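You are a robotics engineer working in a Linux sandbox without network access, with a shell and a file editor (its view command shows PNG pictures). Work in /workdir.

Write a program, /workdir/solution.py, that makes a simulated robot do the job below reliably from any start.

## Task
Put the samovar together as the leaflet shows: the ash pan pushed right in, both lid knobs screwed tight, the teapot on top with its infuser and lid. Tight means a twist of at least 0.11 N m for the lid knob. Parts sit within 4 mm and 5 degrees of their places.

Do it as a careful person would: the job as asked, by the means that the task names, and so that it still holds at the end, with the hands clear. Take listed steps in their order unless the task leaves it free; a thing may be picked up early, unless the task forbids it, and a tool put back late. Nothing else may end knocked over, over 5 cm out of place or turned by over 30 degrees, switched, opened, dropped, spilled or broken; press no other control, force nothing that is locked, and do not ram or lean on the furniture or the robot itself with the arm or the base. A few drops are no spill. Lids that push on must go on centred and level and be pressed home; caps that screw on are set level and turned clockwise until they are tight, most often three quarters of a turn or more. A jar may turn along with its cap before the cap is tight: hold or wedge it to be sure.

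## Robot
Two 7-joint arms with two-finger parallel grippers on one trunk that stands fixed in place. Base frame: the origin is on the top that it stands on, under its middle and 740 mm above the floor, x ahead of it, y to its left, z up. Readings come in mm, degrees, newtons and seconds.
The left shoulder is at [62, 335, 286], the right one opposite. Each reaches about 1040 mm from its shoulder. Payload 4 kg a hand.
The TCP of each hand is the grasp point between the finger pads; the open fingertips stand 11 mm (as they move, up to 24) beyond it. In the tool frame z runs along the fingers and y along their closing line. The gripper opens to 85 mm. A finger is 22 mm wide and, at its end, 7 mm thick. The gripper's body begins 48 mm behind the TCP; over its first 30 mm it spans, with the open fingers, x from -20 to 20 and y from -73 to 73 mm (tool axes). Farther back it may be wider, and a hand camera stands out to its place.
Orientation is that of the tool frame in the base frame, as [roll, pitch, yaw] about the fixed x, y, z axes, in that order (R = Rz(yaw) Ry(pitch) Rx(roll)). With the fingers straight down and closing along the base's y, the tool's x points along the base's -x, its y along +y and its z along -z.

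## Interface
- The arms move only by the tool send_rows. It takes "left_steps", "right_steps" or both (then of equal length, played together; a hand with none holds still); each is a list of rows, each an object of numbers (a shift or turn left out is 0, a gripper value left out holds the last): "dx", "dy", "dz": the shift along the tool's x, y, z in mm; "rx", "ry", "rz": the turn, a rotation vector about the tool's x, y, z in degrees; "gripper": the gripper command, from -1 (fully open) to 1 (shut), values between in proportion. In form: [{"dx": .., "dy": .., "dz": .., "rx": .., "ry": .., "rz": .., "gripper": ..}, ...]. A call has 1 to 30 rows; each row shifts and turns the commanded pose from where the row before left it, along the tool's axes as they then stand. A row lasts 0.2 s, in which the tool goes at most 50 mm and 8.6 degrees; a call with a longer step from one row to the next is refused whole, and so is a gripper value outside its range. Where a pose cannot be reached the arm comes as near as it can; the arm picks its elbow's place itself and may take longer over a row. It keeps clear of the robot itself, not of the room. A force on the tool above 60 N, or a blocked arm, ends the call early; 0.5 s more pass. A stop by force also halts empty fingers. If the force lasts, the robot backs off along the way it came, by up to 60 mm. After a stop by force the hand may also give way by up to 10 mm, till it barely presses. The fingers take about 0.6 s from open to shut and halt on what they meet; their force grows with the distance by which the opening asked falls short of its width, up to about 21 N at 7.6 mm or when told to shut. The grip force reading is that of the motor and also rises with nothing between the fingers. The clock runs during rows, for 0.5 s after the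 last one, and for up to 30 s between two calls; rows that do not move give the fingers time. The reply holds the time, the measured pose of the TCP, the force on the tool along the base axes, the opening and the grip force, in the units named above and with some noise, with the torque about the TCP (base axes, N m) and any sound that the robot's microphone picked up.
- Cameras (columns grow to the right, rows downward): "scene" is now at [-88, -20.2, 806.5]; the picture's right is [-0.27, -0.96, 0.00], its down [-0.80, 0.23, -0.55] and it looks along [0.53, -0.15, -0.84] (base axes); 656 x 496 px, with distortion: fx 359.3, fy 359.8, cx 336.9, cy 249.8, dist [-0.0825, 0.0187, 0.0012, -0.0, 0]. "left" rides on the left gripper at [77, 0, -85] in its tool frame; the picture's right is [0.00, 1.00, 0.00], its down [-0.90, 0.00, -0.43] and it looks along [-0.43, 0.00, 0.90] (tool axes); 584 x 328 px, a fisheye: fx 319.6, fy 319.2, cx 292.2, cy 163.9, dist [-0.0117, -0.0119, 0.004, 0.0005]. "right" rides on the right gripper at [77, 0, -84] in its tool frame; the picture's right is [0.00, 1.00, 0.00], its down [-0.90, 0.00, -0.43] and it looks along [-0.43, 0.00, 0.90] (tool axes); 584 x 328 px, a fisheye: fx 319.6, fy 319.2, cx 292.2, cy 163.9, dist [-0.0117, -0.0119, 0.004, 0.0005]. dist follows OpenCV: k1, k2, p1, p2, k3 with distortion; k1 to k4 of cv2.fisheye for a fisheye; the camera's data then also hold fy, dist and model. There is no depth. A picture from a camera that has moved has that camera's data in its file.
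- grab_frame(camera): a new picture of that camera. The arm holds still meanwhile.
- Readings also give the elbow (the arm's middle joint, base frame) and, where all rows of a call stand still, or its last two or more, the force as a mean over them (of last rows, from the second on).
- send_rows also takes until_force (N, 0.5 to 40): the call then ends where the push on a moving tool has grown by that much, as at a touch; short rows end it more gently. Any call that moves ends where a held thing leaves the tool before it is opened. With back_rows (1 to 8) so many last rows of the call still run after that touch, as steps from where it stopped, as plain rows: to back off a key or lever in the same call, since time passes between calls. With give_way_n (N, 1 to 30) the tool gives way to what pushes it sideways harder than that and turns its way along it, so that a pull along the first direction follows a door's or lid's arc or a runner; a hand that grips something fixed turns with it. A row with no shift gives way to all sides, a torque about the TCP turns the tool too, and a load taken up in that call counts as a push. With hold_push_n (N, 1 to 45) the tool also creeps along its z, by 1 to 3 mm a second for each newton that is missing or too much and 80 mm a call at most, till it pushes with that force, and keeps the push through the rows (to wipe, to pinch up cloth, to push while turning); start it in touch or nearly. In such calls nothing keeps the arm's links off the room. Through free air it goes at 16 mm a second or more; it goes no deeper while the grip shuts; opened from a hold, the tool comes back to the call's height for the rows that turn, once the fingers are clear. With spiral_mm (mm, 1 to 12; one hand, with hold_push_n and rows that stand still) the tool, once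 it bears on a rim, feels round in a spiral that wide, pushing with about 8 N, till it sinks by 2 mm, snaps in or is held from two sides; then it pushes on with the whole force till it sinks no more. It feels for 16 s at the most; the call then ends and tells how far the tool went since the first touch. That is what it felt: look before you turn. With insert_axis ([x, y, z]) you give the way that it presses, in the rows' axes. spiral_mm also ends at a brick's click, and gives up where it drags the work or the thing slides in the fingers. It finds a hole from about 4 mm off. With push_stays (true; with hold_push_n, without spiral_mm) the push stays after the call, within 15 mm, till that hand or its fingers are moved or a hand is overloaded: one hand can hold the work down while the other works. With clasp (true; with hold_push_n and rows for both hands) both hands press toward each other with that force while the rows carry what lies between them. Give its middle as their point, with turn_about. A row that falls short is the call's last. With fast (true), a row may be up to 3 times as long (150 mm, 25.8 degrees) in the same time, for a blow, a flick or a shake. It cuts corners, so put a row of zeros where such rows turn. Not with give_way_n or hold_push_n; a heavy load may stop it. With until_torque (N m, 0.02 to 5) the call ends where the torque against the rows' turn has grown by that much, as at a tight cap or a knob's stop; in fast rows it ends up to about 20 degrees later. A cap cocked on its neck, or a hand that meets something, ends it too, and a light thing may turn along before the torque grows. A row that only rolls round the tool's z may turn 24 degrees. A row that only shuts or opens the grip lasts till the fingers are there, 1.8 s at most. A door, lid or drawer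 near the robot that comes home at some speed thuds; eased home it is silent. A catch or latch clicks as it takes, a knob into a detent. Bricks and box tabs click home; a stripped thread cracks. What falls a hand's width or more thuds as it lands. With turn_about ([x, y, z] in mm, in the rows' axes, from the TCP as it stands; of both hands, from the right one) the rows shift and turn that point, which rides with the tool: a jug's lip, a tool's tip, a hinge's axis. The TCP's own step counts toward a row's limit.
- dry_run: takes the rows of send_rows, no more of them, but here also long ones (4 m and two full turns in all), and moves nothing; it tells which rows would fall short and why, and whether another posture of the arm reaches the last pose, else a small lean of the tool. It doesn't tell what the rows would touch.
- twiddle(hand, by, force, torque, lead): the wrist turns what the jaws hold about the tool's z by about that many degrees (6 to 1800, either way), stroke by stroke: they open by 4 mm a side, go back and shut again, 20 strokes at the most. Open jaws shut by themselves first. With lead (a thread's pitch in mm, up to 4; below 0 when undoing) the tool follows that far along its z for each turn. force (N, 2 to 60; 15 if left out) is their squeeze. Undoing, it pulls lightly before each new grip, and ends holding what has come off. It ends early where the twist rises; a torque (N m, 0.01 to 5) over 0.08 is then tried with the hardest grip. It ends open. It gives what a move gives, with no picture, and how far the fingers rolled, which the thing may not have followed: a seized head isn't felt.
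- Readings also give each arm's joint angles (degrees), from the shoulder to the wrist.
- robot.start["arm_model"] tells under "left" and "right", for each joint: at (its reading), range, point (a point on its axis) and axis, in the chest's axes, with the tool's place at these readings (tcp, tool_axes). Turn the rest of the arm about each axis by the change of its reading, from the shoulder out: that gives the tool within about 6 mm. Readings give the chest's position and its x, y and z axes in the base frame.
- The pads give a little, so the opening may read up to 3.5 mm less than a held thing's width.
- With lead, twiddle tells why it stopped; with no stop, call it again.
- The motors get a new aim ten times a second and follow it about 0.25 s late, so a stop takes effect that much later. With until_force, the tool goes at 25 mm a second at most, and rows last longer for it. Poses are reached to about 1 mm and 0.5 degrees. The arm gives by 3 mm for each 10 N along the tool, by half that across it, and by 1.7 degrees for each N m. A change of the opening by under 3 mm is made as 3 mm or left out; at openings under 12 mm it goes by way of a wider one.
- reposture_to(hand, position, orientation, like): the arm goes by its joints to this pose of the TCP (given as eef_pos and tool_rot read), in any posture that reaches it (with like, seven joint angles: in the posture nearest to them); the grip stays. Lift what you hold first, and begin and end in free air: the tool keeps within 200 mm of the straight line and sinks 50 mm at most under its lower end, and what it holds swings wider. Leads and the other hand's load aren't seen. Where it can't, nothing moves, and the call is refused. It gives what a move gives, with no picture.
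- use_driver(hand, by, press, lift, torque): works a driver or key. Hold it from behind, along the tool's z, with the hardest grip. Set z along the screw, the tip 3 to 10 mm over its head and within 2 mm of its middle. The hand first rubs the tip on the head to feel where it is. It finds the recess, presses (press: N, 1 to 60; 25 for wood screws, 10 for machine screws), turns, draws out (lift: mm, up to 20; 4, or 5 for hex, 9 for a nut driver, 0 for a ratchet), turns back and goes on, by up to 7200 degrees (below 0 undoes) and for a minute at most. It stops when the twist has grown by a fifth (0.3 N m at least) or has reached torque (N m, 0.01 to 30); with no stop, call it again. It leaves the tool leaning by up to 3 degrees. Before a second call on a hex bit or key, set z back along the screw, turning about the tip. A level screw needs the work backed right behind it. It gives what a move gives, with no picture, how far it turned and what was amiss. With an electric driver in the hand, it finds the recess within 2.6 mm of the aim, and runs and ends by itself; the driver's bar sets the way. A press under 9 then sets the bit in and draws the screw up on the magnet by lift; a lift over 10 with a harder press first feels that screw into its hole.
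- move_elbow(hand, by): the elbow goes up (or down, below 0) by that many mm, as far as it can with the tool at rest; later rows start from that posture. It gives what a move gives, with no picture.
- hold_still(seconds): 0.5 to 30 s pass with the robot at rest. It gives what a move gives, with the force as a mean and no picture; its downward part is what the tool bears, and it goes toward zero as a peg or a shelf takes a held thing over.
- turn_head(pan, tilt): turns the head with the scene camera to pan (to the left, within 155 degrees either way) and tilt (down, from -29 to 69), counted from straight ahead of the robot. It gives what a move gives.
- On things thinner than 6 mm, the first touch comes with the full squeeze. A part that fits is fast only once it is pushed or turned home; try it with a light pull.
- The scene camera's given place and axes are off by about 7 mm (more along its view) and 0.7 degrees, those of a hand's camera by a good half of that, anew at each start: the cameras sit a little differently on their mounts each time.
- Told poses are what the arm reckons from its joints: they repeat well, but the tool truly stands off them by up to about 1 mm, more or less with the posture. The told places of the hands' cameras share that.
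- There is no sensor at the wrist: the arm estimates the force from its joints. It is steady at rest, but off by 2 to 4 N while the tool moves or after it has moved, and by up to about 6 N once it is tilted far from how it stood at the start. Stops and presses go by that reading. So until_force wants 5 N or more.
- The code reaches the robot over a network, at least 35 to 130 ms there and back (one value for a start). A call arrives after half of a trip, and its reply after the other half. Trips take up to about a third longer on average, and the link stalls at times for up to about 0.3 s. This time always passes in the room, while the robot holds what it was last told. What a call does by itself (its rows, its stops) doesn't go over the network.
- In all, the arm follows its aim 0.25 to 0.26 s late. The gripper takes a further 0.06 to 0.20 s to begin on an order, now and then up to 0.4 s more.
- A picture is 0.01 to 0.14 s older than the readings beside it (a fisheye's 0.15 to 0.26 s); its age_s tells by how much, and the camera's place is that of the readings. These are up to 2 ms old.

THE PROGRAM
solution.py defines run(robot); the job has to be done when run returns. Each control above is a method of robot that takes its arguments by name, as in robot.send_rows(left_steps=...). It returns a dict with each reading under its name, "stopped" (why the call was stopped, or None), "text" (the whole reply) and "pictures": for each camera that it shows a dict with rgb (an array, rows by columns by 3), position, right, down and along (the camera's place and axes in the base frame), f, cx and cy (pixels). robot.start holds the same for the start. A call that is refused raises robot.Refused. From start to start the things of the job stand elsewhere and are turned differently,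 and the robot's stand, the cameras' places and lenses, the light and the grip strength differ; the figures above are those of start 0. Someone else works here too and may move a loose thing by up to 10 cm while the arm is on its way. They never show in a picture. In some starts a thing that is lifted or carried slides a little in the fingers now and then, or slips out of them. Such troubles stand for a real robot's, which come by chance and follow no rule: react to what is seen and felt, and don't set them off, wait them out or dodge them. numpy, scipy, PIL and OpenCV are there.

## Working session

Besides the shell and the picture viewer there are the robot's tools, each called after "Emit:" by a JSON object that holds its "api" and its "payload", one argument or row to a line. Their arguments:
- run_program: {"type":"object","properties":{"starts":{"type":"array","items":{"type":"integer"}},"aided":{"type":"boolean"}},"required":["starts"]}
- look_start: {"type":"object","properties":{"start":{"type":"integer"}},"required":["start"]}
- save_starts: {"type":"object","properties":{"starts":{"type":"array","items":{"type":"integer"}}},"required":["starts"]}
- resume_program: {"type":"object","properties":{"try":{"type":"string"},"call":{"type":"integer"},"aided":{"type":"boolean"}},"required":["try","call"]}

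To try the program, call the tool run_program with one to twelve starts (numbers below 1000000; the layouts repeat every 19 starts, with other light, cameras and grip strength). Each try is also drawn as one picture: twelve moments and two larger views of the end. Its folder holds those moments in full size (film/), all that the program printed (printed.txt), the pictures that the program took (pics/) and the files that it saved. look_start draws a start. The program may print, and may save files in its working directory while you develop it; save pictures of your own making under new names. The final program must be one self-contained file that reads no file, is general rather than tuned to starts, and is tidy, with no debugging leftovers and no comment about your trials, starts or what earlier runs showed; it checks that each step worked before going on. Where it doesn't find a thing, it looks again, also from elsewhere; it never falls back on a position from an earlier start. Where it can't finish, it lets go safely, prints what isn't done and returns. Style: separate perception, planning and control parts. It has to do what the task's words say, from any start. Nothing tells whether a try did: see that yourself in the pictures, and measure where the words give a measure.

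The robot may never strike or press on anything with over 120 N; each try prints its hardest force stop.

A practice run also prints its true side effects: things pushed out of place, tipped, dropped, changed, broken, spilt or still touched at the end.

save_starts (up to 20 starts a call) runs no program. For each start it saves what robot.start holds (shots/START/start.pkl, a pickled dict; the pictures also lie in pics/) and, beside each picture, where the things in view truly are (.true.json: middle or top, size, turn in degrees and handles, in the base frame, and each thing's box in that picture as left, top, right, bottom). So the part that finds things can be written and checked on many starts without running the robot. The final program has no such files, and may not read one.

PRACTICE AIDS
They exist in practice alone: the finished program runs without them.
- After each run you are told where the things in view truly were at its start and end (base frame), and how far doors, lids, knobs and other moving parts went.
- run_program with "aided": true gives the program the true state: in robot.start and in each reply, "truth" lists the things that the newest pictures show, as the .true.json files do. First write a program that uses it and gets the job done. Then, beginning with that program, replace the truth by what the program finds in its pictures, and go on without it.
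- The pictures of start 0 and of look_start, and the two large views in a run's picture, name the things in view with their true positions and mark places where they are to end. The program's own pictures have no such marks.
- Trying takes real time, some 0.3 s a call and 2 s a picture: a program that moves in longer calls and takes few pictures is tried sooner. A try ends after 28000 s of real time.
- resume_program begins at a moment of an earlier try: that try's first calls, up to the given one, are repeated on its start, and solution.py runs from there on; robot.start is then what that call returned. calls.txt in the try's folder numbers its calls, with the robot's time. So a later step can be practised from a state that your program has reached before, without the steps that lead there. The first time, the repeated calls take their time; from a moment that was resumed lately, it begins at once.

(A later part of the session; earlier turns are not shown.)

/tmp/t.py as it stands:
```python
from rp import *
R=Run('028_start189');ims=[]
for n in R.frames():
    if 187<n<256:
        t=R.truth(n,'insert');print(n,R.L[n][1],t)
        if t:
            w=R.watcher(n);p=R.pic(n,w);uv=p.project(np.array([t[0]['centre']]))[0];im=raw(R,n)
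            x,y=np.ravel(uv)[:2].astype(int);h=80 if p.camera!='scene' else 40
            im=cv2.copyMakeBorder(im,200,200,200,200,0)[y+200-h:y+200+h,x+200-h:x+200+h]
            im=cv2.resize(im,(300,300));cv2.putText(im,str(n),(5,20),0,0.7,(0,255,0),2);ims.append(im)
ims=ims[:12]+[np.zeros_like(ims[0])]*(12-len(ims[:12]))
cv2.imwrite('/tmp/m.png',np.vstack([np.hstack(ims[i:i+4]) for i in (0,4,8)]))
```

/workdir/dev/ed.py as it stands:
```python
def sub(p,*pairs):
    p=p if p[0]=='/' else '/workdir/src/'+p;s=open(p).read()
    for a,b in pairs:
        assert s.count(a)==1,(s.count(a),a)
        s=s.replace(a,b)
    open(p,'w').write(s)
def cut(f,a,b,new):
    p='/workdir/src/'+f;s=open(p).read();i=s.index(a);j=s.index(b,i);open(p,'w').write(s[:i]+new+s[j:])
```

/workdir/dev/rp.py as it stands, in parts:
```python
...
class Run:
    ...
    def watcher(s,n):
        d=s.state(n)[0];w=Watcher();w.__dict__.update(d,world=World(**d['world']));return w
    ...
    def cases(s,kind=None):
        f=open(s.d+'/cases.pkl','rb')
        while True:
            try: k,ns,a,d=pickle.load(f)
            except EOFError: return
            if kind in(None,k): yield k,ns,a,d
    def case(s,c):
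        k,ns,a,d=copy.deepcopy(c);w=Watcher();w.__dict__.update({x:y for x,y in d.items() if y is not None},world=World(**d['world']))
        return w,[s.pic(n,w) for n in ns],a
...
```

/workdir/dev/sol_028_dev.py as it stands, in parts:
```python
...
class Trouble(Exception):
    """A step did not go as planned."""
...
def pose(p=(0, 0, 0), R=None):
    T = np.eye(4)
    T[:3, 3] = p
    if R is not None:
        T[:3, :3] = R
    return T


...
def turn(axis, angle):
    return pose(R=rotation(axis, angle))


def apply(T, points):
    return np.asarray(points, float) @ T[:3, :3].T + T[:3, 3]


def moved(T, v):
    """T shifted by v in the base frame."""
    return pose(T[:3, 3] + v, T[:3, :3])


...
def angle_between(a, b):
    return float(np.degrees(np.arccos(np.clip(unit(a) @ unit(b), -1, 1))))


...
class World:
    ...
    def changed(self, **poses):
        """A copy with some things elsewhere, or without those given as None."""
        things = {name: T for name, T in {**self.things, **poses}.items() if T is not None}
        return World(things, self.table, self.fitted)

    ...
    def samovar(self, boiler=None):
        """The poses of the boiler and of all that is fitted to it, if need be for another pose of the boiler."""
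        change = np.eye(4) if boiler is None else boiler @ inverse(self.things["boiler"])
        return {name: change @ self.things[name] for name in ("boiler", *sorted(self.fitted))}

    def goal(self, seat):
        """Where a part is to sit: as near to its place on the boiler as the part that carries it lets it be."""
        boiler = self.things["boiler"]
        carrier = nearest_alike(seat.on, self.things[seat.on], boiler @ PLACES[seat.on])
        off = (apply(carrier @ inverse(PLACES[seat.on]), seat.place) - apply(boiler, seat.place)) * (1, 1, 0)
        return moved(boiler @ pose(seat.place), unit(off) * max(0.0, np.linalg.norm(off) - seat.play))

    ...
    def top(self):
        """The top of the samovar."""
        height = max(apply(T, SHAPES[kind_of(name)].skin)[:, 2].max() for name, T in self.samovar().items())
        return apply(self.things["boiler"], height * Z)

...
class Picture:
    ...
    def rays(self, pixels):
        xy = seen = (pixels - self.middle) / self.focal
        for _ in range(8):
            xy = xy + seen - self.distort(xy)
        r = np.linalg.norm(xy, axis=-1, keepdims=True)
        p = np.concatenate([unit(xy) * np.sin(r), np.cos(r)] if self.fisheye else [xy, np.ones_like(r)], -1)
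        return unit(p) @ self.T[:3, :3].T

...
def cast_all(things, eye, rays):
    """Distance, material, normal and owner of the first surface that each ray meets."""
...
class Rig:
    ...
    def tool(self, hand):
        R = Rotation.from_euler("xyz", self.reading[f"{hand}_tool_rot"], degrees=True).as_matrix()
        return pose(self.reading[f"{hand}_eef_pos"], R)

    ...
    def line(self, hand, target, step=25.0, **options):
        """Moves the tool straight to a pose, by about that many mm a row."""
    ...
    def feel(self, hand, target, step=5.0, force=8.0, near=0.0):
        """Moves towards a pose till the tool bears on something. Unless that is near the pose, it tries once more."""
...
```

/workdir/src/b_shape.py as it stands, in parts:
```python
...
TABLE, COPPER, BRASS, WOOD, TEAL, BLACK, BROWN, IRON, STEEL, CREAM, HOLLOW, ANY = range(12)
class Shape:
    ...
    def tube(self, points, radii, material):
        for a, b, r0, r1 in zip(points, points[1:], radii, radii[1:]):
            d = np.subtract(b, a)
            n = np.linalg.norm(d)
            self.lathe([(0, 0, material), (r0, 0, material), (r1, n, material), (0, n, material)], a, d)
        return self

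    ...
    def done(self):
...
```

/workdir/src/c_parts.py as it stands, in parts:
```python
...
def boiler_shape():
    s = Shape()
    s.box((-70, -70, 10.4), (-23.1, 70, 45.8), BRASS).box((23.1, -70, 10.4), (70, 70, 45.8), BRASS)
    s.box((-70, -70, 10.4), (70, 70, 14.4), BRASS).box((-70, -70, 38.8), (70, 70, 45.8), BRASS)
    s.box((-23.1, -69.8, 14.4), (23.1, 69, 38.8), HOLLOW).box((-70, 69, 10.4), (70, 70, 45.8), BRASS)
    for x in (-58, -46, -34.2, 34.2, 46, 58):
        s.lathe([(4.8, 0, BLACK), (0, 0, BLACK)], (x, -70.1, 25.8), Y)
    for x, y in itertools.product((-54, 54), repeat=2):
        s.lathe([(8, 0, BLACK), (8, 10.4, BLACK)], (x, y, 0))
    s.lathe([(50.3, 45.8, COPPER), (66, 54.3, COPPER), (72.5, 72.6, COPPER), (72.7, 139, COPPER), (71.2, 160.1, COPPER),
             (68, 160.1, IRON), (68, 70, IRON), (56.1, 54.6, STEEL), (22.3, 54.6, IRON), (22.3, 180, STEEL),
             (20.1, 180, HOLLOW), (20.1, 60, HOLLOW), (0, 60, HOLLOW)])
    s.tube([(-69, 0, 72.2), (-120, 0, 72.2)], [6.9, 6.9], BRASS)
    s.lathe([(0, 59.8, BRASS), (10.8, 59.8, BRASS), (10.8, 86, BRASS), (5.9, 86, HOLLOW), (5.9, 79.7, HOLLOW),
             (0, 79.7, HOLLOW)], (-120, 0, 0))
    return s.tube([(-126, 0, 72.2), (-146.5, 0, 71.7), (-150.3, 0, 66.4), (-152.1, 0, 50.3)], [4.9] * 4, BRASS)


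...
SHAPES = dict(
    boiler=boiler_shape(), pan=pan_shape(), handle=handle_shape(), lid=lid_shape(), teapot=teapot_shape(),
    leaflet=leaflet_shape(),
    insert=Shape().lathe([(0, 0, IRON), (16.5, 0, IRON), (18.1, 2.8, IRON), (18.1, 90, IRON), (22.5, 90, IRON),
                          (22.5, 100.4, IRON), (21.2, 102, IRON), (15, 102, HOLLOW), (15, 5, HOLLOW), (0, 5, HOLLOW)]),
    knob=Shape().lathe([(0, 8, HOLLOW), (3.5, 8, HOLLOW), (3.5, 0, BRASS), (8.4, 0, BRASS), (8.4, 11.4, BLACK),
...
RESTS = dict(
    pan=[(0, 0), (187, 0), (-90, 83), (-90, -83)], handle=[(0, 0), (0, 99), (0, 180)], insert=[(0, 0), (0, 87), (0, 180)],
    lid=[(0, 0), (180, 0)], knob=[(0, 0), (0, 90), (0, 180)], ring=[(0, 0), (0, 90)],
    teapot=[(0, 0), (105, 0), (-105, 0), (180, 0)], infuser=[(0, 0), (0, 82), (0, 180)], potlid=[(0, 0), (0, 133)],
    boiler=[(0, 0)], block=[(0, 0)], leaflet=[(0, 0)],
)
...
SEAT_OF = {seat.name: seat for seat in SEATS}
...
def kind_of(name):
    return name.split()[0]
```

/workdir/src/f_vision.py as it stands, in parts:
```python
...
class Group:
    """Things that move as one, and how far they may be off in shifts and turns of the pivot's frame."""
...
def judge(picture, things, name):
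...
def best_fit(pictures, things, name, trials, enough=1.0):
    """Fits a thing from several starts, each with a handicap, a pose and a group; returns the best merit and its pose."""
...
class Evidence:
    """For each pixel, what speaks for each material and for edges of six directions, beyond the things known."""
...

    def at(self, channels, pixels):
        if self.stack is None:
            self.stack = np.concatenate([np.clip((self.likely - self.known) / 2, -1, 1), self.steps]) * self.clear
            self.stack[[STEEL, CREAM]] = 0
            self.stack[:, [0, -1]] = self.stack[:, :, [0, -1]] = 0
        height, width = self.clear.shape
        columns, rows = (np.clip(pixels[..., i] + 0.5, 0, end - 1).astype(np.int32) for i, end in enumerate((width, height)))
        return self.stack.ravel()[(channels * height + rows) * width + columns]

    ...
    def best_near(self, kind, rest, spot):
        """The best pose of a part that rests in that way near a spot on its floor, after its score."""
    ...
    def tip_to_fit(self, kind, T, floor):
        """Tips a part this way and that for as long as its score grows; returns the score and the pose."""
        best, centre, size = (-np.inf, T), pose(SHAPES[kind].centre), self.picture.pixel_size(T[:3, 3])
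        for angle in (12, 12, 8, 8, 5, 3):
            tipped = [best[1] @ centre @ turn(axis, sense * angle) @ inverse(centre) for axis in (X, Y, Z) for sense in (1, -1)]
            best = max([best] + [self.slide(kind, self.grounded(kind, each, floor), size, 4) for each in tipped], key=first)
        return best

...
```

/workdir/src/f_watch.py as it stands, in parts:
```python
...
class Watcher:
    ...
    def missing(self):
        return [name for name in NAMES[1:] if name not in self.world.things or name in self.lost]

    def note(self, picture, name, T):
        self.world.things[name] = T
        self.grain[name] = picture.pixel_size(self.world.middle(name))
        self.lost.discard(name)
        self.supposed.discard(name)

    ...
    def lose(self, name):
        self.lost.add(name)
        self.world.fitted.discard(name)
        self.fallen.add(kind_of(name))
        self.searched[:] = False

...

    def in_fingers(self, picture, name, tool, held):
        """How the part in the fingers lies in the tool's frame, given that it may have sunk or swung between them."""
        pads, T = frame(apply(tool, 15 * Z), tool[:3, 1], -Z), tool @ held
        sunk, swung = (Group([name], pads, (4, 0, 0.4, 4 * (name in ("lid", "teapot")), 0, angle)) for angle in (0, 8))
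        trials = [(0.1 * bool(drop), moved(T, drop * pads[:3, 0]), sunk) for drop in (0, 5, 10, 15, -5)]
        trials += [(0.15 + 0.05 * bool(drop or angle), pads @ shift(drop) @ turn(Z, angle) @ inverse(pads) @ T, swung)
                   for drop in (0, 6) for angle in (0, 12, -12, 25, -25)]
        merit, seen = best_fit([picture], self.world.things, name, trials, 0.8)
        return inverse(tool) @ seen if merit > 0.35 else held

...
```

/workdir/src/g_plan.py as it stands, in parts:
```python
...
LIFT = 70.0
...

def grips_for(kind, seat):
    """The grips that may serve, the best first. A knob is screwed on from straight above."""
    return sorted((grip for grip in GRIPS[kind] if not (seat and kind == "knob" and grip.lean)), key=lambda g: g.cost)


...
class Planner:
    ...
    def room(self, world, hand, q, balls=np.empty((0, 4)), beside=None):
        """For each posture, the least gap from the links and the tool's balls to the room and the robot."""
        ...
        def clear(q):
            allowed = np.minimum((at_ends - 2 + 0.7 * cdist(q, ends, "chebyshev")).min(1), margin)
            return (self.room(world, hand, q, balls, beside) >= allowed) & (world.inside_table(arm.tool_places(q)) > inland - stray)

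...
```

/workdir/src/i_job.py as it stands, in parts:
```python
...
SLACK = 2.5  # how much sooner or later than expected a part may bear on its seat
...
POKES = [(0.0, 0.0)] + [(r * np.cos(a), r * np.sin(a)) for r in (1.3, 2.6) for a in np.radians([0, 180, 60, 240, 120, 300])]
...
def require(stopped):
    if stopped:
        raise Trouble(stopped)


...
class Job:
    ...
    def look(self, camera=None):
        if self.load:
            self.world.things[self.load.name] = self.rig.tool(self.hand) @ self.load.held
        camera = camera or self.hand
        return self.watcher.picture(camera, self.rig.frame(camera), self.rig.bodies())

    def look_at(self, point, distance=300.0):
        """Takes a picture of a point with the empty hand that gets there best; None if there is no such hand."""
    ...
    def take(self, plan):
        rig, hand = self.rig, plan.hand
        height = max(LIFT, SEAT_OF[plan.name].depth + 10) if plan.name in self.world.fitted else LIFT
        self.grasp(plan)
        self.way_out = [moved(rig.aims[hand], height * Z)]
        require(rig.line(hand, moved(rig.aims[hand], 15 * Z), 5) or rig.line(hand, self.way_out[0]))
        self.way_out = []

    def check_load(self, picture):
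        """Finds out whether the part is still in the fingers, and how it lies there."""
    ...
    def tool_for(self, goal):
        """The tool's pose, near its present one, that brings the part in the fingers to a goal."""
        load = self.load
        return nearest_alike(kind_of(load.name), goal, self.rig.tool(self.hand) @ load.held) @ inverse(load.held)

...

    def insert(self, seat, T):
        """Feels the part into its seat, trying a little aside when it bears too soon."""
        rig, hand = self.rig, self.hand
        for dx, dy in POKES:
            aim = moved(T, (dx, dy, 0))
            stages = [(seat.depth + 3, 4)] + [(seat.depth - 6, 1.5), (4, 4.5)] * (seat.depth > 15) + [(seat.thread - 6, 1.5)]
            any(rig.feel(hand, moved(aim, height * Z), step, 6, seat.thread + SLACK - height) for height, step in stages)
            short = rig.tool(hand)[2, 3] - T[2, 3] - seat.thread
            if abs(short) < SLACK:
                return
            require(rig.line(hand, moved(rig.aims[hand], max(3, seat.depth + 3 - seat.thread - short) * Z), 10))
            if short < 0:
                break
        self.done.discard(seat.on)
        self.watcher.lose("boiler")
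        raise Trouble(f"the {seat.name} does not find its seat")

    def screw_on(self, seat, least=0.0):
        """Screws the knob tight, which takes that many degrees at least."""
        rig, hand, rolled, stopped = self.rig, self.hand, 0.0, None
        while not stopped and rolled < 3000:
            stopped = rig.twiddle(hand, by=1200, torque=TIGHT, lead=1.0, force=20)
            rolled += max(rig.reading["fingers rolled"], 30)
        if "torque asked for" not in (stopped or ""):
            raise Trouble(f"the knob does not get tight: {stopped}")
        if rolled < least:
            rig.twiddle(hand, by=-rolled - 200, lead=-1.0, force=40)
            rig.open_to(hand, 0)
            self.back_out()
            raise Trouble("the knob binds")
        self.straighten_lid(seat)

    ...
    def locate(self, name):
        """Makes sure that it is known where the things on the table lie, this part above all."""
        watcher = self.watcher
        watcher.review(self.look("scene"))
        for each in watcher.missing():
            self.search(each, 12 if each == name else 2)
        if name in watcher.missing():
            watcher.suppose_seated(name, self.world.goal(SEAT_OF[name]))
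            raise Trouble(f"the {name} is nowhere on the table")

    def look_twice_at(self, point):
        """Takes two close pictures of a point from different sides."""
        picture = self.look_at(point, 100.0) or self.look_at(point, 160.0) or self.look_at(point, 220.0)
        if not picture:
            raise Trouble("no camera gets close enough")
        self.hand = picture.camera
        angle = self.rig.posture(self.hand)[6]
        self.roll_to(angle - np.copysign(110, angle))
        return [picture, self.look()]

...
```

```bash
cd /workdir && sed -i 's/if 187<n<256:/if n in (188,190,193,198,200,249,250,251,252):/; s/^        if t:/        t=t or [dict(centre=[337,170,121])]\n        if t:/' /tmp/t.py && dev/py /tmp/t.py | cut -c1-100; cat src/e_camera.py; sed -n 1,166p src/b_shape.py
```

```text
188 {'camera': 'scene'} [{'name': 'charcoal insert', 'centre': [337.0, 170.0, 121.0], 'size': [45.0,
190 {'camera': 'right'} [{'name': 'charcoal insert', 'centre': [337.0, 170.0, 121.0], 'size': [45.0,
193 {'camera': 'right'} [{'name': 'charcoal insert', 'centre': [337.0, 170.0, 121.0], 'size': [45.0,
198 {'camera': 'left'} [{'name': 'charcoal insert', 'centre': [337.0, 170.0, 121.0], 'size': [45.0, 
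200 {'camera': 'left'} [{'name': 'charcoal insert', 'centre': [337.0, 170.0, 121.0], 'size': [45.0, 
250 {'camera': 'right'} [{'name': 'charcoal insert', 'centre': [337.0, 170.0, 121.0], 'size': [45.0,
252 {'camera': 'right'} [{'name': 'charcoal insert', 'centre': [337.0, 170.0, 121.0], 'size': [45.0,
from d_body import *  # DEV

# ======================================================================================
# Perception
# ======================================================================================


FAR = 1e5


class Picture:
    """One picture with its camera. Pixels are (column, row)."""

    def __init__(self, camera, data, mount=np.eye(4)):
        axes = Rotation.from_matrix(np.column_stack([data["right"], data["down"], data["along"]])).as_matrix()
        self.camera, self.told = camera, pose(data["position"], axes)
        self.T = self.told @ mount
        self.focal, self.middle = np.array([data["f"], data.get("fy", data["f"])]), np.array([data["cx"], data["cy"]])
        self.fisheye, self.dist = data.get("model") == "fisheye", np.array(data.get("dist", np.zeros(5)), float)
        self.rgb = np.asarray(data["rgb"], np.float32) / 255
        self.range = np.zeros(self.rgb.shape[:2], np.float32)  # how far each pixel sees before the robot is in the way
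        self.range[3:-3, 3:-3] = FAR
        self.white = self.tints = self.light = None
        self.tool = self.opening = None  # of the hand that carries the camera

    @property
    def eye(self):
        return self.T[:3, 3]

    @property
    def open(self):
        return self.range == FAR

    def distort(self, xy):
        k, r2 = self.dist, np.sum(xy ** 2, -1, keepdims=True)
        if self.fisheye:
            return xy * (1 + r2 * (k[0] + r2 * (k[1] + r2 * (k[2] + r2 * k[3]))))
        r2, cross = np.minimum(r2, 2.5), 2 * xy[..., :1] * xy[..., 1:]
        return xy * (1 + r2 * (k[0] + r2 * (k[1] + r2 * k[4]))) + k[2:4] * cross + k[3:1:-1] * (r2 + 2 * xy ** 2)

    def project(self, points):
        p = (points - self.eye) @ self.T[:3, :3]
        if self.fisheye:
            xy = unit(p[..., :2]) * np.minimum(np.arctan2(np.hypot(p[..., :1], p[..., 1:2]), p[..., 2:]), 1.6)
        else:
            xy = np.clip(p[..., :2] / np.maximum(p[..., 2:], 1.0), -5, 5)
        return self.distort(xy) * self.focal + self.middle

    def rays(self, pixels):
        xy = seen = (pixels - self.middle) / self.focal
        for _ in range(8):
            xy = xy + seen - self.distort(xy)
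        r = np.linalg.norm(xy, axis=-1, keepdims=True)
        p = np.concatenate([unit(xy) * np.sin(r), np.cos(r)] if self.fisheye else [xy, np.ones_like(r)], -1)
        return unit(p) @ self.T[:3, :3].T

    def on_level(self, pixels, z=0.0):
        rays = self.rays(pixels)
        return self.eye + rays * (z - self.eye[2]) / np.minimum(rays[..., 2:], -0.02)

    def pixel_size(self, point):
        return np.linalg.norm(point - self.eye) / self.focal[0]

    def silhouette(self, lumps, grow=0):
        """A mask of what these convex sets of points cover."""
        mask = np.zeros(self.range.shape, np.uint8)
        for points in lumps:
            points = points[(points - self.eye) @ self.T[:3, 2] > 5]
            if len(points):
                cv2.fillConvexPoly(mask, cv2.convexHull(self.project(points).round().astype(np.int32)), 1)
        return cv2.dilate(mask, np.ones((2 * grow + 1,) * 2, np.uint8)) > 0

    def outline_of(self, shape, T, grow=0):
        return self.silhouette((apply(T, points) for points in shape.lumps()), grow)

    def hide_balls(self, balls):
        a = np.linspace(0, 2 * np.pi, 12, endpoint=False)[:, None]
        circle = np.cos(a) * X + np.sin(a) * Y
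        for ball in balls:
            way = ball[:3] - self.eye
            covered = self.silhouette([apply(frame(ball[:3], way, self.T[:3, 0]), (ball[3] + 8) * circle)])
            self.range[covered] = np.minimum(self.range[covered], np.linalg.norm(way) - ball[3])

    def hide_fingers(self):
        self.range[self.outline_of(fingers_shape(self.opening), self.tool, 3)] = 0

    def shows_at(self, pixels, depth):
        return sample(self.range, pixels, cv2.INTER_NEAREST) > depth

    def shows(self, points):
        return self.shows_at(self.project(points), np.linalg.norm(points - self.eye, axis=-1))

    def unmasked(self):
        twin = copy.copy(self)
        twin.range = np.full_like(self.range, FAR)
        return twin

    def balance(self, world, white=None):
        """Takes the table's colour as white, or the one given if little of the table shows."""
        pixels = np.mgrid[0:self.rgb.shape[1]:5, 0:self.rgb.shape[0]:5].reshape(2, -1).T.astype(float)
        points, smooth = self.on_level(pixels), cv2.GaussianBlur(self.rgb, (0, 0), 0.7)
        bare = (world.inside_table(points) > 20) & self.shows(points)
        bare[bare] = cast_all(world.things, self.eye, self.rays(pixels[bare]))[1] == TABLE
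        if bare.sum() > 150 or white is None:
            white = table_white(sample(smooth, pixels[bare] if bare.sum() > 150 else pixels))
        self.white, self.tints = white, tints(smooth, white).astype(np.float32)
        self.light = cv2.GaussianBlur((self.rgb * 0.75 / white.mean()).astype(np.float32) ** 2.2, (0, 0), 0.6)


def in_sight(things):
    return [(name, T) for name, T in things.items() if name not in ("head", "wall")]


def cast_all(things, eye, rays):
    """Distance, material, normal and owner of the first surface that each ray meets."""
    depth, material = eye[2] / np.maximum(-rays[:, 2], 1e-3), np.full(len(rays), TABLE)
    normal, owner = np.tile(Z, (len(rays), 1)), np.full(len(rays), "", object)
    for name, T in in_sight(things):
        d, m, n = SHAPES[kind_of(name)].cast(apply(inverse(T), eye), rays @ T[:3, :3])
        nearer = d < depth
        depth[nearer], material[nearer], normal[nearer], owner[nearer] = d[nearer], m[nearer], n[nearer] @ T[:3, :3].T, name
    return depth, material, normal, owner


def sample(image, pixels, how=cv2.INTER_LINEAR):
    """The image's values at pixels of any array shape; zero outside."""
    flat = pixels.reshape(-1, 2).astype(np.float32)
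    padded = np.vstack([flat, np.zeros((1000 - len(flat) % 1000, 2), np.float32)]).reshape(-1, 1000, 2)
    return cv2.remap(image, padded, None, how).reshape(-1, *image.shape[2:])[:len(flat)].reshape(pixels.shape[:-1] + image.shape[2:])


def tints(rgb, white):
    """Redness, yellowness and brightness as logarithms, all zero for the table."""
    log = np.log(rgb / white + 0.03)
    return np.stack([log[..., 0] - log[..., 1], log[..., 1] - log[..., 2], np.log(np.mean(rgb / white, -1) + 0.03)], -1)


# Each material's tints lie along a line: its end in the shade, its end in the light, and the spread about it.
TINTS = np.array([
    [(0.01, 0.02, -0.45), (0.00, 0.00, 0.10), (0.025, 0.03, 0.22)],
    [(0.64, 0.56, -0.90), (0.17, 0.18, 0.00), (0.07, 0.08, 0.40)],
    [(0.32, 1.15, -1.50), (0.08, 0.27, 0.00), (0.07, 0.15, 0.42)],
    [(0.25, 0.37, -0.95), (0.17, 0.24, 0.00), (0.04, 0.05, 0.22)],
    [(-0.9, -0.1, -0.90), (-0.2, -0.04, -0.3), (0.10, 0.07, 0.32)],
    [(0.12, 0.12, -2.60), (0.03, 0.01, -1.10), (0.08, 0.08, 0.25)],
    [(0.30, 0.18, -2.00), (0.18, 0.09, -0.75), (0.06, 0.08, 0.25)],
    [(0.06, 0.07, -1.75), (0.01, 0.02, -0.70), (0.045, 0.05, 0.22)],
    [(0.02, 0.02, -0.75), (0.00, 0.00, 0.25), (0.045, 0.05, 0.30)],
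    [(0.03, 0.04, -0.60), (0.00, 0.00, 0.20), (0.06, 0.06, 0.28)],
    [(0.17, 0.12, -3.20), (0.08, 0.08, -1.80), (0.14, 0.15, 0.32)],
    [(0.00, 0.00, -2.00), (0.00, 0.00, 0.00), (9.00, 9.00, 9.00)],
], np.float32)

# How plainly an edge between two materials shows.
CONTRAST = np.clip(0.3 + cdist(*[TINTS[:, :2].mean(1) * (1.5, 1.5, 0.7)] * 2), 0, 1)


def misfit(tint, material):
    shade, light, spread = np.moveaxis(TINTS[material], -2, 0)
    off, line = (tint - shade) / spread, (light - shade) / spread
    along, length = np.einsum("...i,...i", off, line), np.sum(line ** 2, -1)
    nearest = np.clip(along / length, 0, 1)
    return np.einsum("...i,...i", off, off) - nearest * (2 * along - nearest * length)


def suits(tint, material):
    """From 0 to 1, how well tints suit a material."""
    return 1 / (1 + (misfit(tint, material) / 10) ** 2)


def likelihood(tint, material):
    shade, light, spread = TINTS[material]
    volume = 2 * np.pi * np.prod(spread) * (2.5 + np.linalg.norm((light - shade) / spread))
    return np.maximum(-misfit(tint, material) / 2 - np.log(volume), -5)


def table_white(rgb):
    """The table's colour among these samples: the commonest of the pale, bright ones."""
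    t = tints(rgb, np.ones(3))
    rgb = rgb[np.abs(t[:, :2]).max(1) < max(0.25, np.percentile(np.abs(t[:, :2]).max(1), 5))]
    white = np.median(rgb[rgb.mean(1) >= np.percentile(rgb.mean(1), 50)], 0)
    t = tints(rgb, white)
    return np.median(rgb[(np.abs(t[:, :2]).max(1) < 0.08) & (np.abs(t[:, 2]) < 0.3)], 0)


def find_table(pictures):
    """The rectangle that holds most of what looks like the table: its pose, with x lengthwise, and half sizes."""
    cell, reach = 8.0, 1400
    grid = np.mgrid[-reach:reach:cell, -reach:reach:cell, 0:1].transpose(1, 2, 3, 0)[:, :, 0]
    ahead = (np.abs(grid[..., 0] - 250) < 250) & (np.abs(grid[..., 1]) < 300)
    votes, counts = np.zeros((2, *grid.shape[:2]), np.float32)
    for picture in pictures:
        seen, rgb = picture.shows(grid), sample(cv2.blur(picture.rgb, (3, 3)), picture.project(grid))
        if (seen & ahead).sum() > 300:
            t = tints(rgb, table_white(rgb[seen & ahead]))
            votes += seen * np.where((np.abs(t[..., :2]).max(-1) < 0.07) & (t[..., 2] > -0.5), 1, -1)
            counts += seen
    patches = ndimage.label(ndimage.binary_opening(votes > 0))[0]
    votes[(votes > 0) & ~np.isin(patches, patches[ahead & (patches > 0)])] = 0
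    votes, best = votes / np.maximum(counts, 1) - 0.02, (-np.inf,)
    for yaw in np.arange(-45, 45, 1.0):
        turned = sample(votes, (grid @ rotation(Z, yaw).T)[..., 1::-1] / cell + reach / cell)
        total, low, high = cv2.integral(turned), np.full(2, len(votes) // 2 - 15), np.full(2, len(votes) // 2 + 15)
        for axis in (0, 1) * 3:
            sums = np.take(total, high[1 - axis], 1 - axis) - np.take(total, low[1 - axis], 1 - axis)
            high[axis] = np.argmax(sums - np.minimum.accumulate(sums))
            low[axis] = np.argmin(sums[:high[axis] + 1])
        best = max(best, (sums[high[1]] - sums[low[1]], yaw, *low, *high))
    low, high = (np.reshape(best[2:], (2, 2)) - 0.5) * cell - reach
    T, half = turn(Z, best[1]) @ shift(*(low + high) / 2), (high - low) / 2
    return (T, half) if half[0] > half[1] else (T @ turn(Z, 90), half[::-1])


def wall_behind(table, leaflet):
    """The wall runs along the table's long edge at the leaflet's back."""
    T, half = table
    if T[:3, 1] @ leaflet[:3, 1] < 0:
        T = T @ turn(Z, 180)
    return T @ shift(y=min(half[1], TABLE_DEPTH - half[1]) + 10)
from a_base import *  # DEV

# ======================================================================================
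# Models
# ======================================================================================

TABLE, COPPER, BRASS, WOOD, TEAL, BLACK, BROWN, IRON, STEEL, CREAM, HOLLOW, ANY = range(12)


class Shape:
    """Turned and boxy pieces that rays can be cast at and whose edges can be listed."""

    def __init__(self):
        self.cones, self.discs, self.rings, self.boxes, self.lines = [], [], [], [], []

    def lathe(self, profile, origin=(0, 0, 0), axis=Z):
        """Adds a turned piece. Each profile point (r, h, material) gives the material up to the next one."""
        line = [*origin, *unit(axis)]
        for (r0, h0, material), (r1, h1, _) in zip(profile, profile[1:]):
            if abs(h1 - h0) < 1e-6:
                self.discs.append([*line, h0, min(r0, r1), max(r0, r1), material])
            else:
                self.cones.append([*line, h0, h1, r0, r1, material])
        self.rings += [[*line, h, r] for r, h in dict.fromkeys(point[:2] for point in profile) if r > 0]
        return self

    def tube(self, points, radii, material):
        for a, b, r0, r1 in zip(points, points[1:], radii, radii[1:]):
            d = np.subtract(b, a)
            n = np.linalg.norm(d)
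            self.lathe([(0, 0, material), (r0, 0, material), (r1, n, material), (0, n, material)], a, d)
        return self

    def box(self, low, high, material, T=np.eye(4)):
        T, half = T @ pose(np.add(low, high) / 2), np.abs(np.subtract(high, low)) / 2
        self.boxes.append([*T[:3, 3], *T[:3, :3].ravel(), *half, material])
        corners = list(itertools.product((-1, 1), repeat=3))
        self.lines += [apply(T, half * [a, b]) for a, b in itertools.combinations(corners, 2) if np.dot(a, b) == 1]
        return self

    def rounded_box(self, low, high, radius, material):
        low, high = np.add(low, radius), np.subtract(high, radius)
        for axis in radius * np.eye(3):
            self.box(low - axis, high + axis, material)
        for ends in Shape().box(low, high, material).lines:
            self.tube(ends, [radius] * 2, material)
        return self

    def done(self):
        self.cones, self.discs = np.reshape(self.cones, (-1, 11)), np.reshape(self.discs, (-1, 10))
        self.rings, self.boxes = np.reshape(self.rings, (-1, 8)), np.reshape(self.boxes, (-1, 16))
        self.lines = np.reshape(self.lines, (-1, 2, 3))
        self.hull = np.vstack([self.ring_points(8.0)[0], self.lines.reshape(-1, 3)])
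        self.centre = (self.hull.min(0) + self.hull.max(0)) / 2
        self.radius = np.linalg.norm(self.hull - self.centre, axis=1).max()
        skin = np.vstack([self.hull, self.edges(self.centre + 1.0, 8.0)[0]])
        self.skin = skin[np.unique(np.round(skin / 9.0), axis=0, return_index=True)[1]]
        return self

    def lumps(self):
        """Sets of points whose convex hulls together make up the shape."""
        a = np.linspace(0, 2 * np.pi, 24, endpoint=False)[:, None]
        for cone in self.cones[self.cones[:, 7] > self.cones[:, 6]]:
            axes = frame(cone[:3], cone[3:6], np.array([0.13, 0.98, 0.17]))
            yield apply(axes, np.vstack([r * (np.cos(a) * X + np.sin(a) * Y) + h * Z for h, r in cone[6:10].reshape(2, 2).T]))
        for lines in self.lines.reshape(-1, 12, 2, 3):
            yield np.linspace(lines[:, 0], lines[:, 1], 5).reshape(-1, 3)

    def distance(self, points):
        """How far the points lie outside; hollows count as solid."""
        d = np.full(len(points), np.inf)
        cones = self.cones[self.cones[:, 7] > self.cones[:, 6]]
        if len(cones):
            o, a, h0, h1, r0, r1 = cones[:, :3], cones[:, 3:6], *cones[:, 6:10].T
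            h = points @ a.T - np.sum(o * a, 1)
            r = np.sqrt(np.abs(np.sum(points ** 2, 1)[:, None] - 2 * points @ o.T + np.sum(o * o, 1) - h ** 2))
            h, r, dh, dr = h - h0, r - r0, h1 - h0, r1 - r0
            t = np.clip((r * dr + h * dh) / (dr ** 2 + dh ** 2), 0, 1)
            side, end = np.hypot(r - t * dr, h - t * dh), np.maximum(-h, h - dh)
            d = np.where(r < dr * np.clip(h / dh, 0, 1), np.maximum(end, -side), side).min(1)
        for box in self.boxes:
            out = np.abs((points - box[:3]) @ box[3:12].reshape(3, 3)) - box[12:15]
            d = np.minimum(d, np.linalg.norm(np.maximum(out, 0), axis=1) + np.minimum(out.max(1), 0))
        return d

    def ring_points(self, spacing):
        counts = np.maximum(8, 2 * np.pi * self.rings[:, 7] / spacing).astype(int)
        ring = np.repeat(self.rings, counts, axis=0)
        a = 2 * np.pi * fractions(counts)[:, None]
        u = unit(np.cross(ring[:, 3:6], [0.13, 0.98, 0.17]))
        v = np.cross(ring[:, 3:6], u)
        centres = ring[:, :3] + ring[:, 3:6] * ring[:, 6:7]
        return centres + ring[:, 7:] * (np.cos(a) * u + np.sin(a) * v), np.cos(a) * v - np.sin(a) * u

    def edges(self, eye, spacing):
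        """Points and directions of all that may show as an edge from the eye."""
        o, a, h0, h1, r0, r1 = self.cones[:, :3], self.cones[:, 3:6], *self.cones[:, 6:10].T
        h = np.sum((eye - o) * a, 1)
        out = eye - o - a * h[:, None]
        cos = (r0 + (r1 - r0) * (h - h0) / (h1 - h0)) / (np.linalg.norm(out, axis=1) + 1e-9)
        lines, seen = [self.lines], np.abs(cos) < 1
        for side in (1, -1):
            w = unit(out) * cos[:, None] + side * np.cross(a, unit(out)) * np.sqrt(np.maximum(0, 1 - cos ** 2))[:, None]
            ends = [o + a * height[:, None] + w * r[:, None] for height, r in ((h0, r0), (h1, r1))]
            lines.append(np.stack(ends, 1)[seen])
        return [np.vstack(both) for both in zip(self.ring_points(spacing), along_lines(np.vstack(lines), spacing))]

    def cast(self, eye, rays):
        """Distance, material and normal of the first surface that each ray meets."""
        depth, material, normal = np.full(len(rays), np.inf), np.full(len(rays), ANY), np.zeros((len(rays), 3))
        ahead = self.centre - eye
        near = np.flatnonzero(ahead @ ahead - np.maximum(0, rays @ ahead) ** 2 < (self.radius + 1) ** 2)
        with np.errstate(divide="ignore", invalid="ignore"):
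            for pieces, meet in ((self.cones, self.meet_cones), (self.discs, self.meet_discs),
                                 (self.boxes, self.meet_boxes)):
                if len(pieces) and len(near):
                    t, index, n = meet(eye, rays[near])
                    nearer = t < depth[near]
                    at = near[nearer]
                    depth[at], material[at], normal[at] = t[nearer], pieces[index[nearer], -1], n[nearer]
        return depth, material, normal * -np.sign(np.sum(normal * rays, 1))[:, None]

    def meet_cones(self, eye, rays):
        o, a, h0, h1, r0, r1 = eye - self.cones[:, :3], self.cones[:, 3:6], *self.cones[:, 6:10].T
        slope, h, rate = (r1 - r0) / (h1 - h0), np.sum(o * a, 1), rays @ a.T
        r = r0 + slope * (h - h0)
        A, B = 1 - rate ** 2 * (1 + slope ** 2), rays @ o.T - rate * (h + r * slope)
        root = np.sqrt(B ** 2 - A * (np.sum(o * o, 1) - h ** 2 - r ** 2))
        both = np.stack([(-B - root) / A, (-B + root) / A])
        height = h + both * rate
        t, index = first_hit(np.where((both > 0) & ((height - h0) * (height - h1) <= 0), both, np.inf).min(0))
        hit, a = o[index] + rays * t[:, None], a[index]
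        return t, index, unit(unit(hit - a * np.sum(hit * a, 1)[:, None]) - a * slope[index, None])

    def meet_discs(self, eye, rays):
        o, a, h0, r0, r1 = eye - self.discs[:, :3], self.discs[:, 3:6], *self.discs[:, 6:9].T
        t = (h0 - np.sum(o * a, 1)) / (rays @ a.T)
        square = np.sum(o * o, 1) + 2 * t * (rays @ o.T) + t ** 2 - h0 ** 2
        t, index = first_hit(np.where((t > 0) & (square >= r0 ** 2) & (square <= r1 ** 2), t, np.inf))
        return t, index, a[index]

    def meet_boxes(self, eye, rays):
        R, half = self.boxes[:, 3:12].reshape(-1, 3, 3), self.boxes[:, 12:15]
        o = np.einsum("bi,bij->bj", eye - self.boxes[:, :3], R)
        d = (rays @ R.transpose(1, 0, 2).reshape(3, -1)).reshape(len(rays), -1, 3) + 1e-12
        enter, leave = (-np.sign(d) * half - o) / d, (np.sign(d) * half - o) / d
        t = enter.max(2)
        t, index = first_hit(np.where((t > 0) & (t < leave.min(2)), t, np.inf))
        return t, index, R[index, :, enter[np.arange(len(rays)), index].argmax(1)]


def fractions(counts):
    """For runs of these lengths, how far along its run each element lies."""
    return (np.arange(counts.sum()) - np.repeat(np.cumsum(counts) - counts, counts) + 0.5) / np.repeat(counts, counts)


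def along_lines(lines, spacing):
    """Evenly spaced points on lines that are given by their ends, and the lines' directions there."""
    counts = np.round(np.linalg.norm(lines[:, 1] - lines[:, 0], axis=1) / spacing).astype(int)
    line = np.repeat(lines, counts, axis=0)
    way = line[:, 1] - line[:, 0]
    return line[:, 0] + way * fractions(counts)[:, None], unit(way)


def first_hit(t):
    return t.min(1), t.argmin(1)
```

View /tmp/m.png

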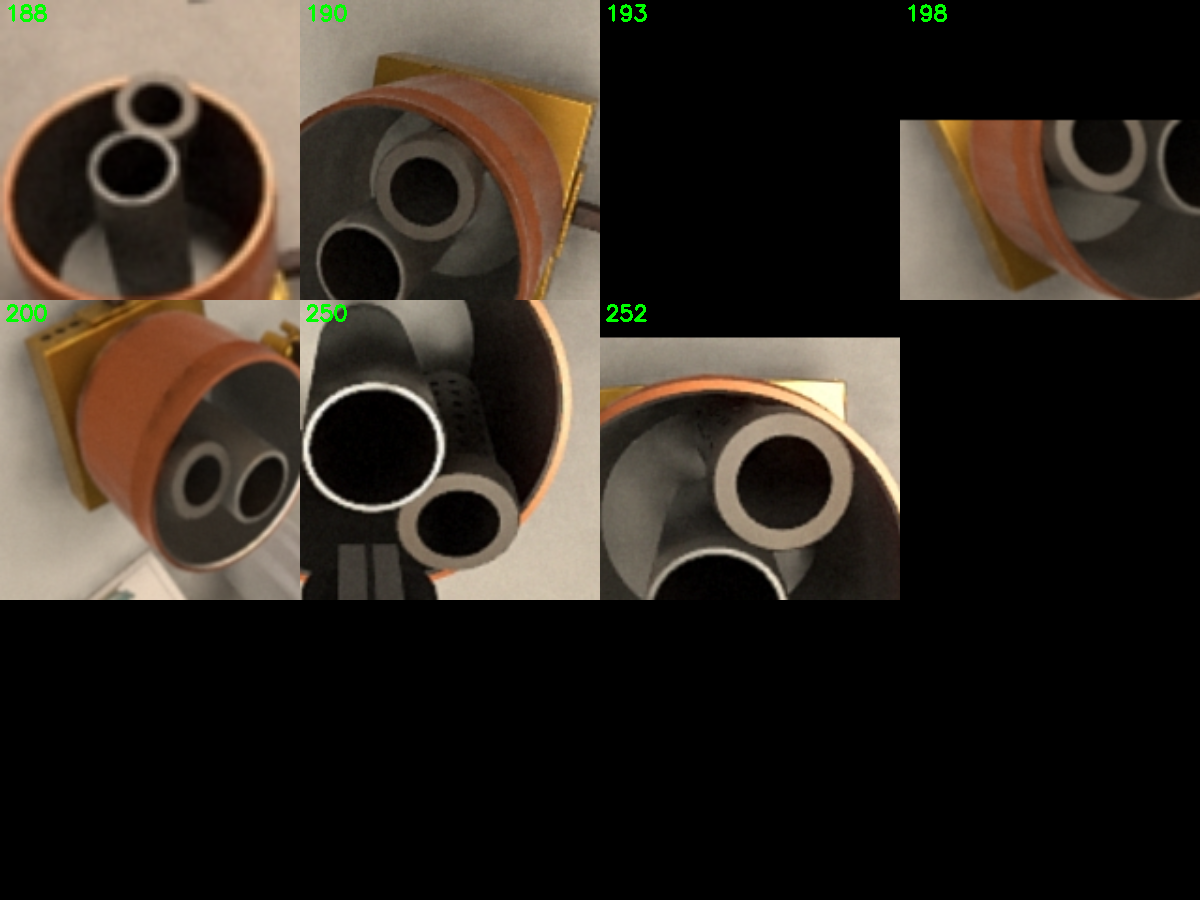

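```bash
cd /workdir && cat > /tmp/e.py <<'E'
from ed import *
cut('i_job.py','    def insert(self, seat, T):','    def screw_on(','''    def insert(self, seat, T):
        """Feels the part into its seat. Where it bears too soon, it has either slid in the fingers or met the seat's rim."""
        rig, hand = self.rig, self.hand
        stages = [(seat.depth + 3, 4)] + [(seat.depth - 6, 1.5), (4, 4.5)] * (seat.depth > 15) + [(seat.thread - 6, 1.5)]
        guided = np.clip(seat.depth - seat.thread - 4, SLACK, 11)  # from this height on it can only sink into place
        for dx, dy in POKES:
            any(rig.feel(hand, moved(T, (dx, dy, height)), step, 6, seat.thread + SLACK - height) for height, step in stages)
            if abs(rig.tool(hand)[2, 3] - T[2, 3] - seat.thread) > SLACK:
                self.check_load(self.look())
                T = self.tool_for(self.world.goal(seat))
            short = rig.tool(hand)[2, 3] - T[2, 3] - seat.thread
            if -SLACK < short < guided:
                return
            require(rig.line(hand, moved(rig.aims[hand], max(3, seat.depth + 3 - seat.thread - short) * Z), 10))
            if short < 0:
                break
        self.done.discard(seat.on)
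        self.watcher.lose("boiler")
        raise Trouble(f"the {seat.name} does not find its seat")

''')
sub('i_job.py',
('''        if name in watcher.missing():
            watcher.suppose_seated''','''        if name in watcher.missing():
            watcher.sight_on_samovar(self.look_twice_at(self.world.top(), (130.0, 180.0)), name)
        if name in watcher.missing():
            watcher.suppose_seated'''),
('''    def look_twice_at(self, point):''','''    def look_twice_at(self, point, distances=(100.0, 160.0, 220.0)):'''),
('''self.look_at(point, 100.0) or self.look_at(point, 160.0) or self.look_at(point, 220.0)''','''next(filter(None, (self.look_at(point, distance) for distance in distances)), None)'''),
('''        height = max(LIFT, SEAT_OF[plan.name].depth + 10) if plan.name in self.world.fitted else LIFT
''','''        height = clearing_height(self.world, plan.name)
'''))
sub('g_plan.py',('''def grips_for(''','''def clearing_height(world, name):
    """How far a part has to be lifted to be clear of what it stands in."""
    heights = LIFT + np.arange(0, 70, 10)
    lifted = apply(world.things[name], SHAPES[kind_of(name)].skin) + heights[:, None, None] * Z
    return heights[np.argmax(world.changed(**{name: None}).room(lifted, 0.0) > 8)]


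def grips_for('''))
sub('b_shape.py',
('''self.lines = [], [], [], [], []
''','''self.lines = [], [], [], [], []
        self.moat = None  # a hollow round the z axis that fingers can enter: its inner and outer radius and its floor
'''),
('''hollows count as solid."""''','''hollows other than the moat count as solid."""'''),
('''+ np.minimum(out.max(1), 0))
''','''+ np.minimum(out.max(1), 0))
        if self.moat:
            (inner, outer, floor), r = self.moat, np.hypot(points[:, 0], points[:, 1])
            d = np.maximum(d, np.min([r - inner, outer - r, points[:, 2] - floor], 0))
'''))
sub('c_parts.py',('''    s.tube([(-69, 0, 72.2)''','''    s.moat = 22.3, 68, 68
    s.tube([(-69, 0, 72.2)'''))
sub('f_vision.py',
('''    def at(self, channels, pixels):''','''    def set_against(self, things):
        """Takes these things as the backdrop before which a part may show."""
        picture, (rows, columns) = self.picture, np.indices(self.clear.shape).reshape(2, -1)
        depth, material, _, owner = cast_all(things, picture.eye, picture.rays(np.c_[columns, rows].astype(float)))
        depth, material, owner = (each.reshape(self.clear.shape) for each in (depth, np.minimum(material, HOLLOW), owner))
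        self.known = np.logaddexp(np.take_along_axis(self.likely, material[None], 0)[0], -2.5)
        self.steps[:, ndimage.morphological_gradient(depth + 100 * material, 5) > 15] = 0
        self.clear, self.stack = self.clear | picture.open & (owner != ""), None

    def at(self, channels, pixels):'''))
sub('f_watch.py',
('''    def in_fingers(self''','''    def sight_on_samovar(self, pictures, name):
        """Looks for a part that has come to lie in the open boiler or on top of it."""
        world, kind, trials = self.world.changed(**{name: None}), kind_of(name), []
        floor = 163.0 if "lid" in (name, *world.fitted) else SHAPES["boiler"].moat[2]
        spots = [apply(world.things["boiler"] @ turn(Z, angle), (46, 0, floor)) for angle in range(0, 360, 30)]
        for picture in pictures:
            evidence = Evidence(picture, world)
            evidence.set_against(world.samovar())
            rough = sorted((evidence.best_near(kind, rest, spot) for rest in RESTS[kind] for spot in spots), key=first)[-3:]
            for T in [each for _, T in rough for each in (T, evidence.tip_to_fit(kind, T, floor)[1])]:
                trials.append((0.0, T, Group([name], pose(apply(T, SHAPES[kind].centre)), (3, 3, 3, 5, 5, 5))))
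        merit, T = best_fit(pictures, world.things, name, trials)
        self.last = merit, T  # DEV
        if merit > 0.5:
            self.note(pictures[-1], name, T)

    def in_fingers(self'''))
E
dev/py /tmp/e.py; cat dev/vt.py; cat > /tmp/t.py <<'E'
from rp import *
import time
R=Run('028_start189');ims=[]
for c in R.cases('measure'):
    if c[1][0]>240:
        w,ps,a=R.case(c);w.lose('insert');t=time.time();w.sight_on_samovar(ps,'insert');m,T=w.last
        print(c[1],round(m,2),apply(T,SHAPES['insert'].centre).round(1),round(angle_between(T[:3,2],Z),1),[astuple(judge(p,{**w.world.things,'insert':T},'insert'))[:3] for p in ps],time.time()-t)
R=Run('028_start184');ims=[]
for c in R.cases('measure'):
    if c[1][0]>330:
        w,ps,a=R.case(c);w.lose('insert');t=time.time();w.sight_on_samovar(ps,'insert');m,T=w.last
        print(c[1],round(m,2),apply(T,SHAPES['insert'].centre).round(1),round(angle_between(T[:3,2],Z),1),time.time()-t)
E
dev/py /tmp/t.py | sed 's/np.float..//g; s/\(\.[0-9][0-9]\)[0-9]*/\1/g'
```

```text
# vision test helpers
from tw import *
from f_vision import *
import warnings;warnings.simplefilter('ignore')
np.set_printoptions(suppress=True,linewidth=200,precision=2)
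tabs=pickle.load(open('/workdir/dev/tables.pkl','rb'))
def start(s): return pickle.load(open(f'/workdir/shots/{s}/start.pkl','rb'))
def masked(cam,data,A,q,op,tool=None,mount=np.eye(4)):
    p=Picture(cam,data,mount)
    for h in HANDS:
        b=A[h].balls(q[h],op[h])
        if h==cam:
            p.hide_balls(b[:14]);p.range[p.outline_of(fingers_shape(op[h]),tool if tool is not None else A[h].tool_pose(q[h]),5)]=0
        else: p.hide_balls(b)
    return p
def start_pic(s,cam):
    st=start(s);A=arms_of(st)
    return masked(cam,st['pictures'][cam],A,{h:np.array(st[h+'_joint angles']) for h in HANDS},{h:85. for h in HANDS})
def overlay(p,things,names=None,sc=2,col=(0,255,0)):
    im=cv2.resize((255*p.rgb[...,::-1]**.8).astype(np.uint8),None,fx=sc,fy=sc,interpolation=cv2.INTER_CUBIC)
    im[cv2.resize(p.open.astype(np.uint8),None,fx=sc,fy=sc,interpolation=0)==0,0]=120
    for n in names or things:
        if n in('mast','wall','head'): continue
        e=Edges(p,things,n)
        for u,w in zip((e.pixels+.5)*sc-.5,e.worth): cv2.circle(im,(int(u[0]*16),int(u[1]*16)),10,col if w>.2 else (255,0,255),-1,cv2.LINE_AA,4)
    return im
def crop(p,things,n,S=300,txt=''):
    sh=SHAPES[kind_of(n)];T=things[n];e=Edges(p,things,n)
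    P=p.project(apply(T,sh.hull));c=(P.max(0)+P.min(0))/2;h=(P.max(0)-P.min(0)).max()*.6+4;sc=S/2/h
    M=np.array([[sc,0,S/2-sc*c[0]],[0,sc,S/2-sc*c[1]]])
    im=cv2.warpAffine((255*p.rgb[...,::-1]**.7).astype(np.uint8),M,(S,S),flags=cv2.INTER_CUBIC)
    for u,w in zip(e.pixels@M[:,:2].T+M[:,2],e.worth): cv2.circle(im,(int(u[0]*16),int(u[1]*16)),13,(0,255,0) if w>.2 else (255,0,255),-1,cv2.LINE_AA,4)
    for i,t in enumerate(txt.split('\n')): cv2.putText(im,t,(3,13+14*i),0,.45,(0,0,0),3);cv2.putText(im,t,(3,13+14*i),0,.45,(0,255,255),1)
    return im
def sheet(ims,cols,out='/tmp/m.png'):
    H=max(i.shape[0] for i in ims);W=max(i.shape[1] for i in ims)
    ims=[cv2.copyMakeBorder(i,0,H-i.shape[0],0,W-i.shape[1],0) for i in ims];ims=ims+[ims[0]*0]*(-len(ims)%cols)
    cv2.imwrite(out,np.vstack([np.hstack(ims[i:i+cols]) for i in range(0,len(ims),cols)]))
[250, 252] 0.64 [337.  168.9 120.4] 6.9 [(0.76, (0.78), (0.86)), (1.0, (0.75), (0.80))] 5.23
[292, 294] 0.23 [309.4 206.1  89.6] 88.6 [(0.26, (0.16), (0.92)), (0.84, (0.28), (0.89))] 5.25
[331, 333] 0.64 [336.7 169.1 120.1] 7.2 [(0.76, (0.81), (0.83)), (1.0, (0.74), (0.80))] 5.28
[366, 368] 0.61 [338.3 169.6 120.8] 6.4 [(0.99, (0.75), (0.85)), (1.0, (0.74), (0.76))] 5.46
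[405, 407] 0.22 [291.4 199.4  92.8] 88.9 [(0.92, (0.21), (0.66)), (0.94, (0.29), (0.98))] 5.75
[440, 442] 0.61 [337.5 170.6 121.3] 7.0 [(0.98, (0.76), (0.85)), (1.0, (0.72), (0.78))] 5.09
[337, 339] 0.02 [607.4 108.6  88.5] 87.6 4.95
[369, 371] 0.03 [602.6 103.9  98.7] 74.1 4.36
[401, 403] 0.04 [433.6  72.4  88.2] 84.2 4.09
[435, 437] 0.03 [602.6 105.1  97.8] 75.7 4.41
[467, 469] 0.03 [605.7 107.1  92.9] 81.8 4.63
[499, 501] 0.05 [602.5  99.9 105.9] 64.0 4.17
[533, 535] 0.04 [462.1 115.2 103.5] 63.6 4.24
```

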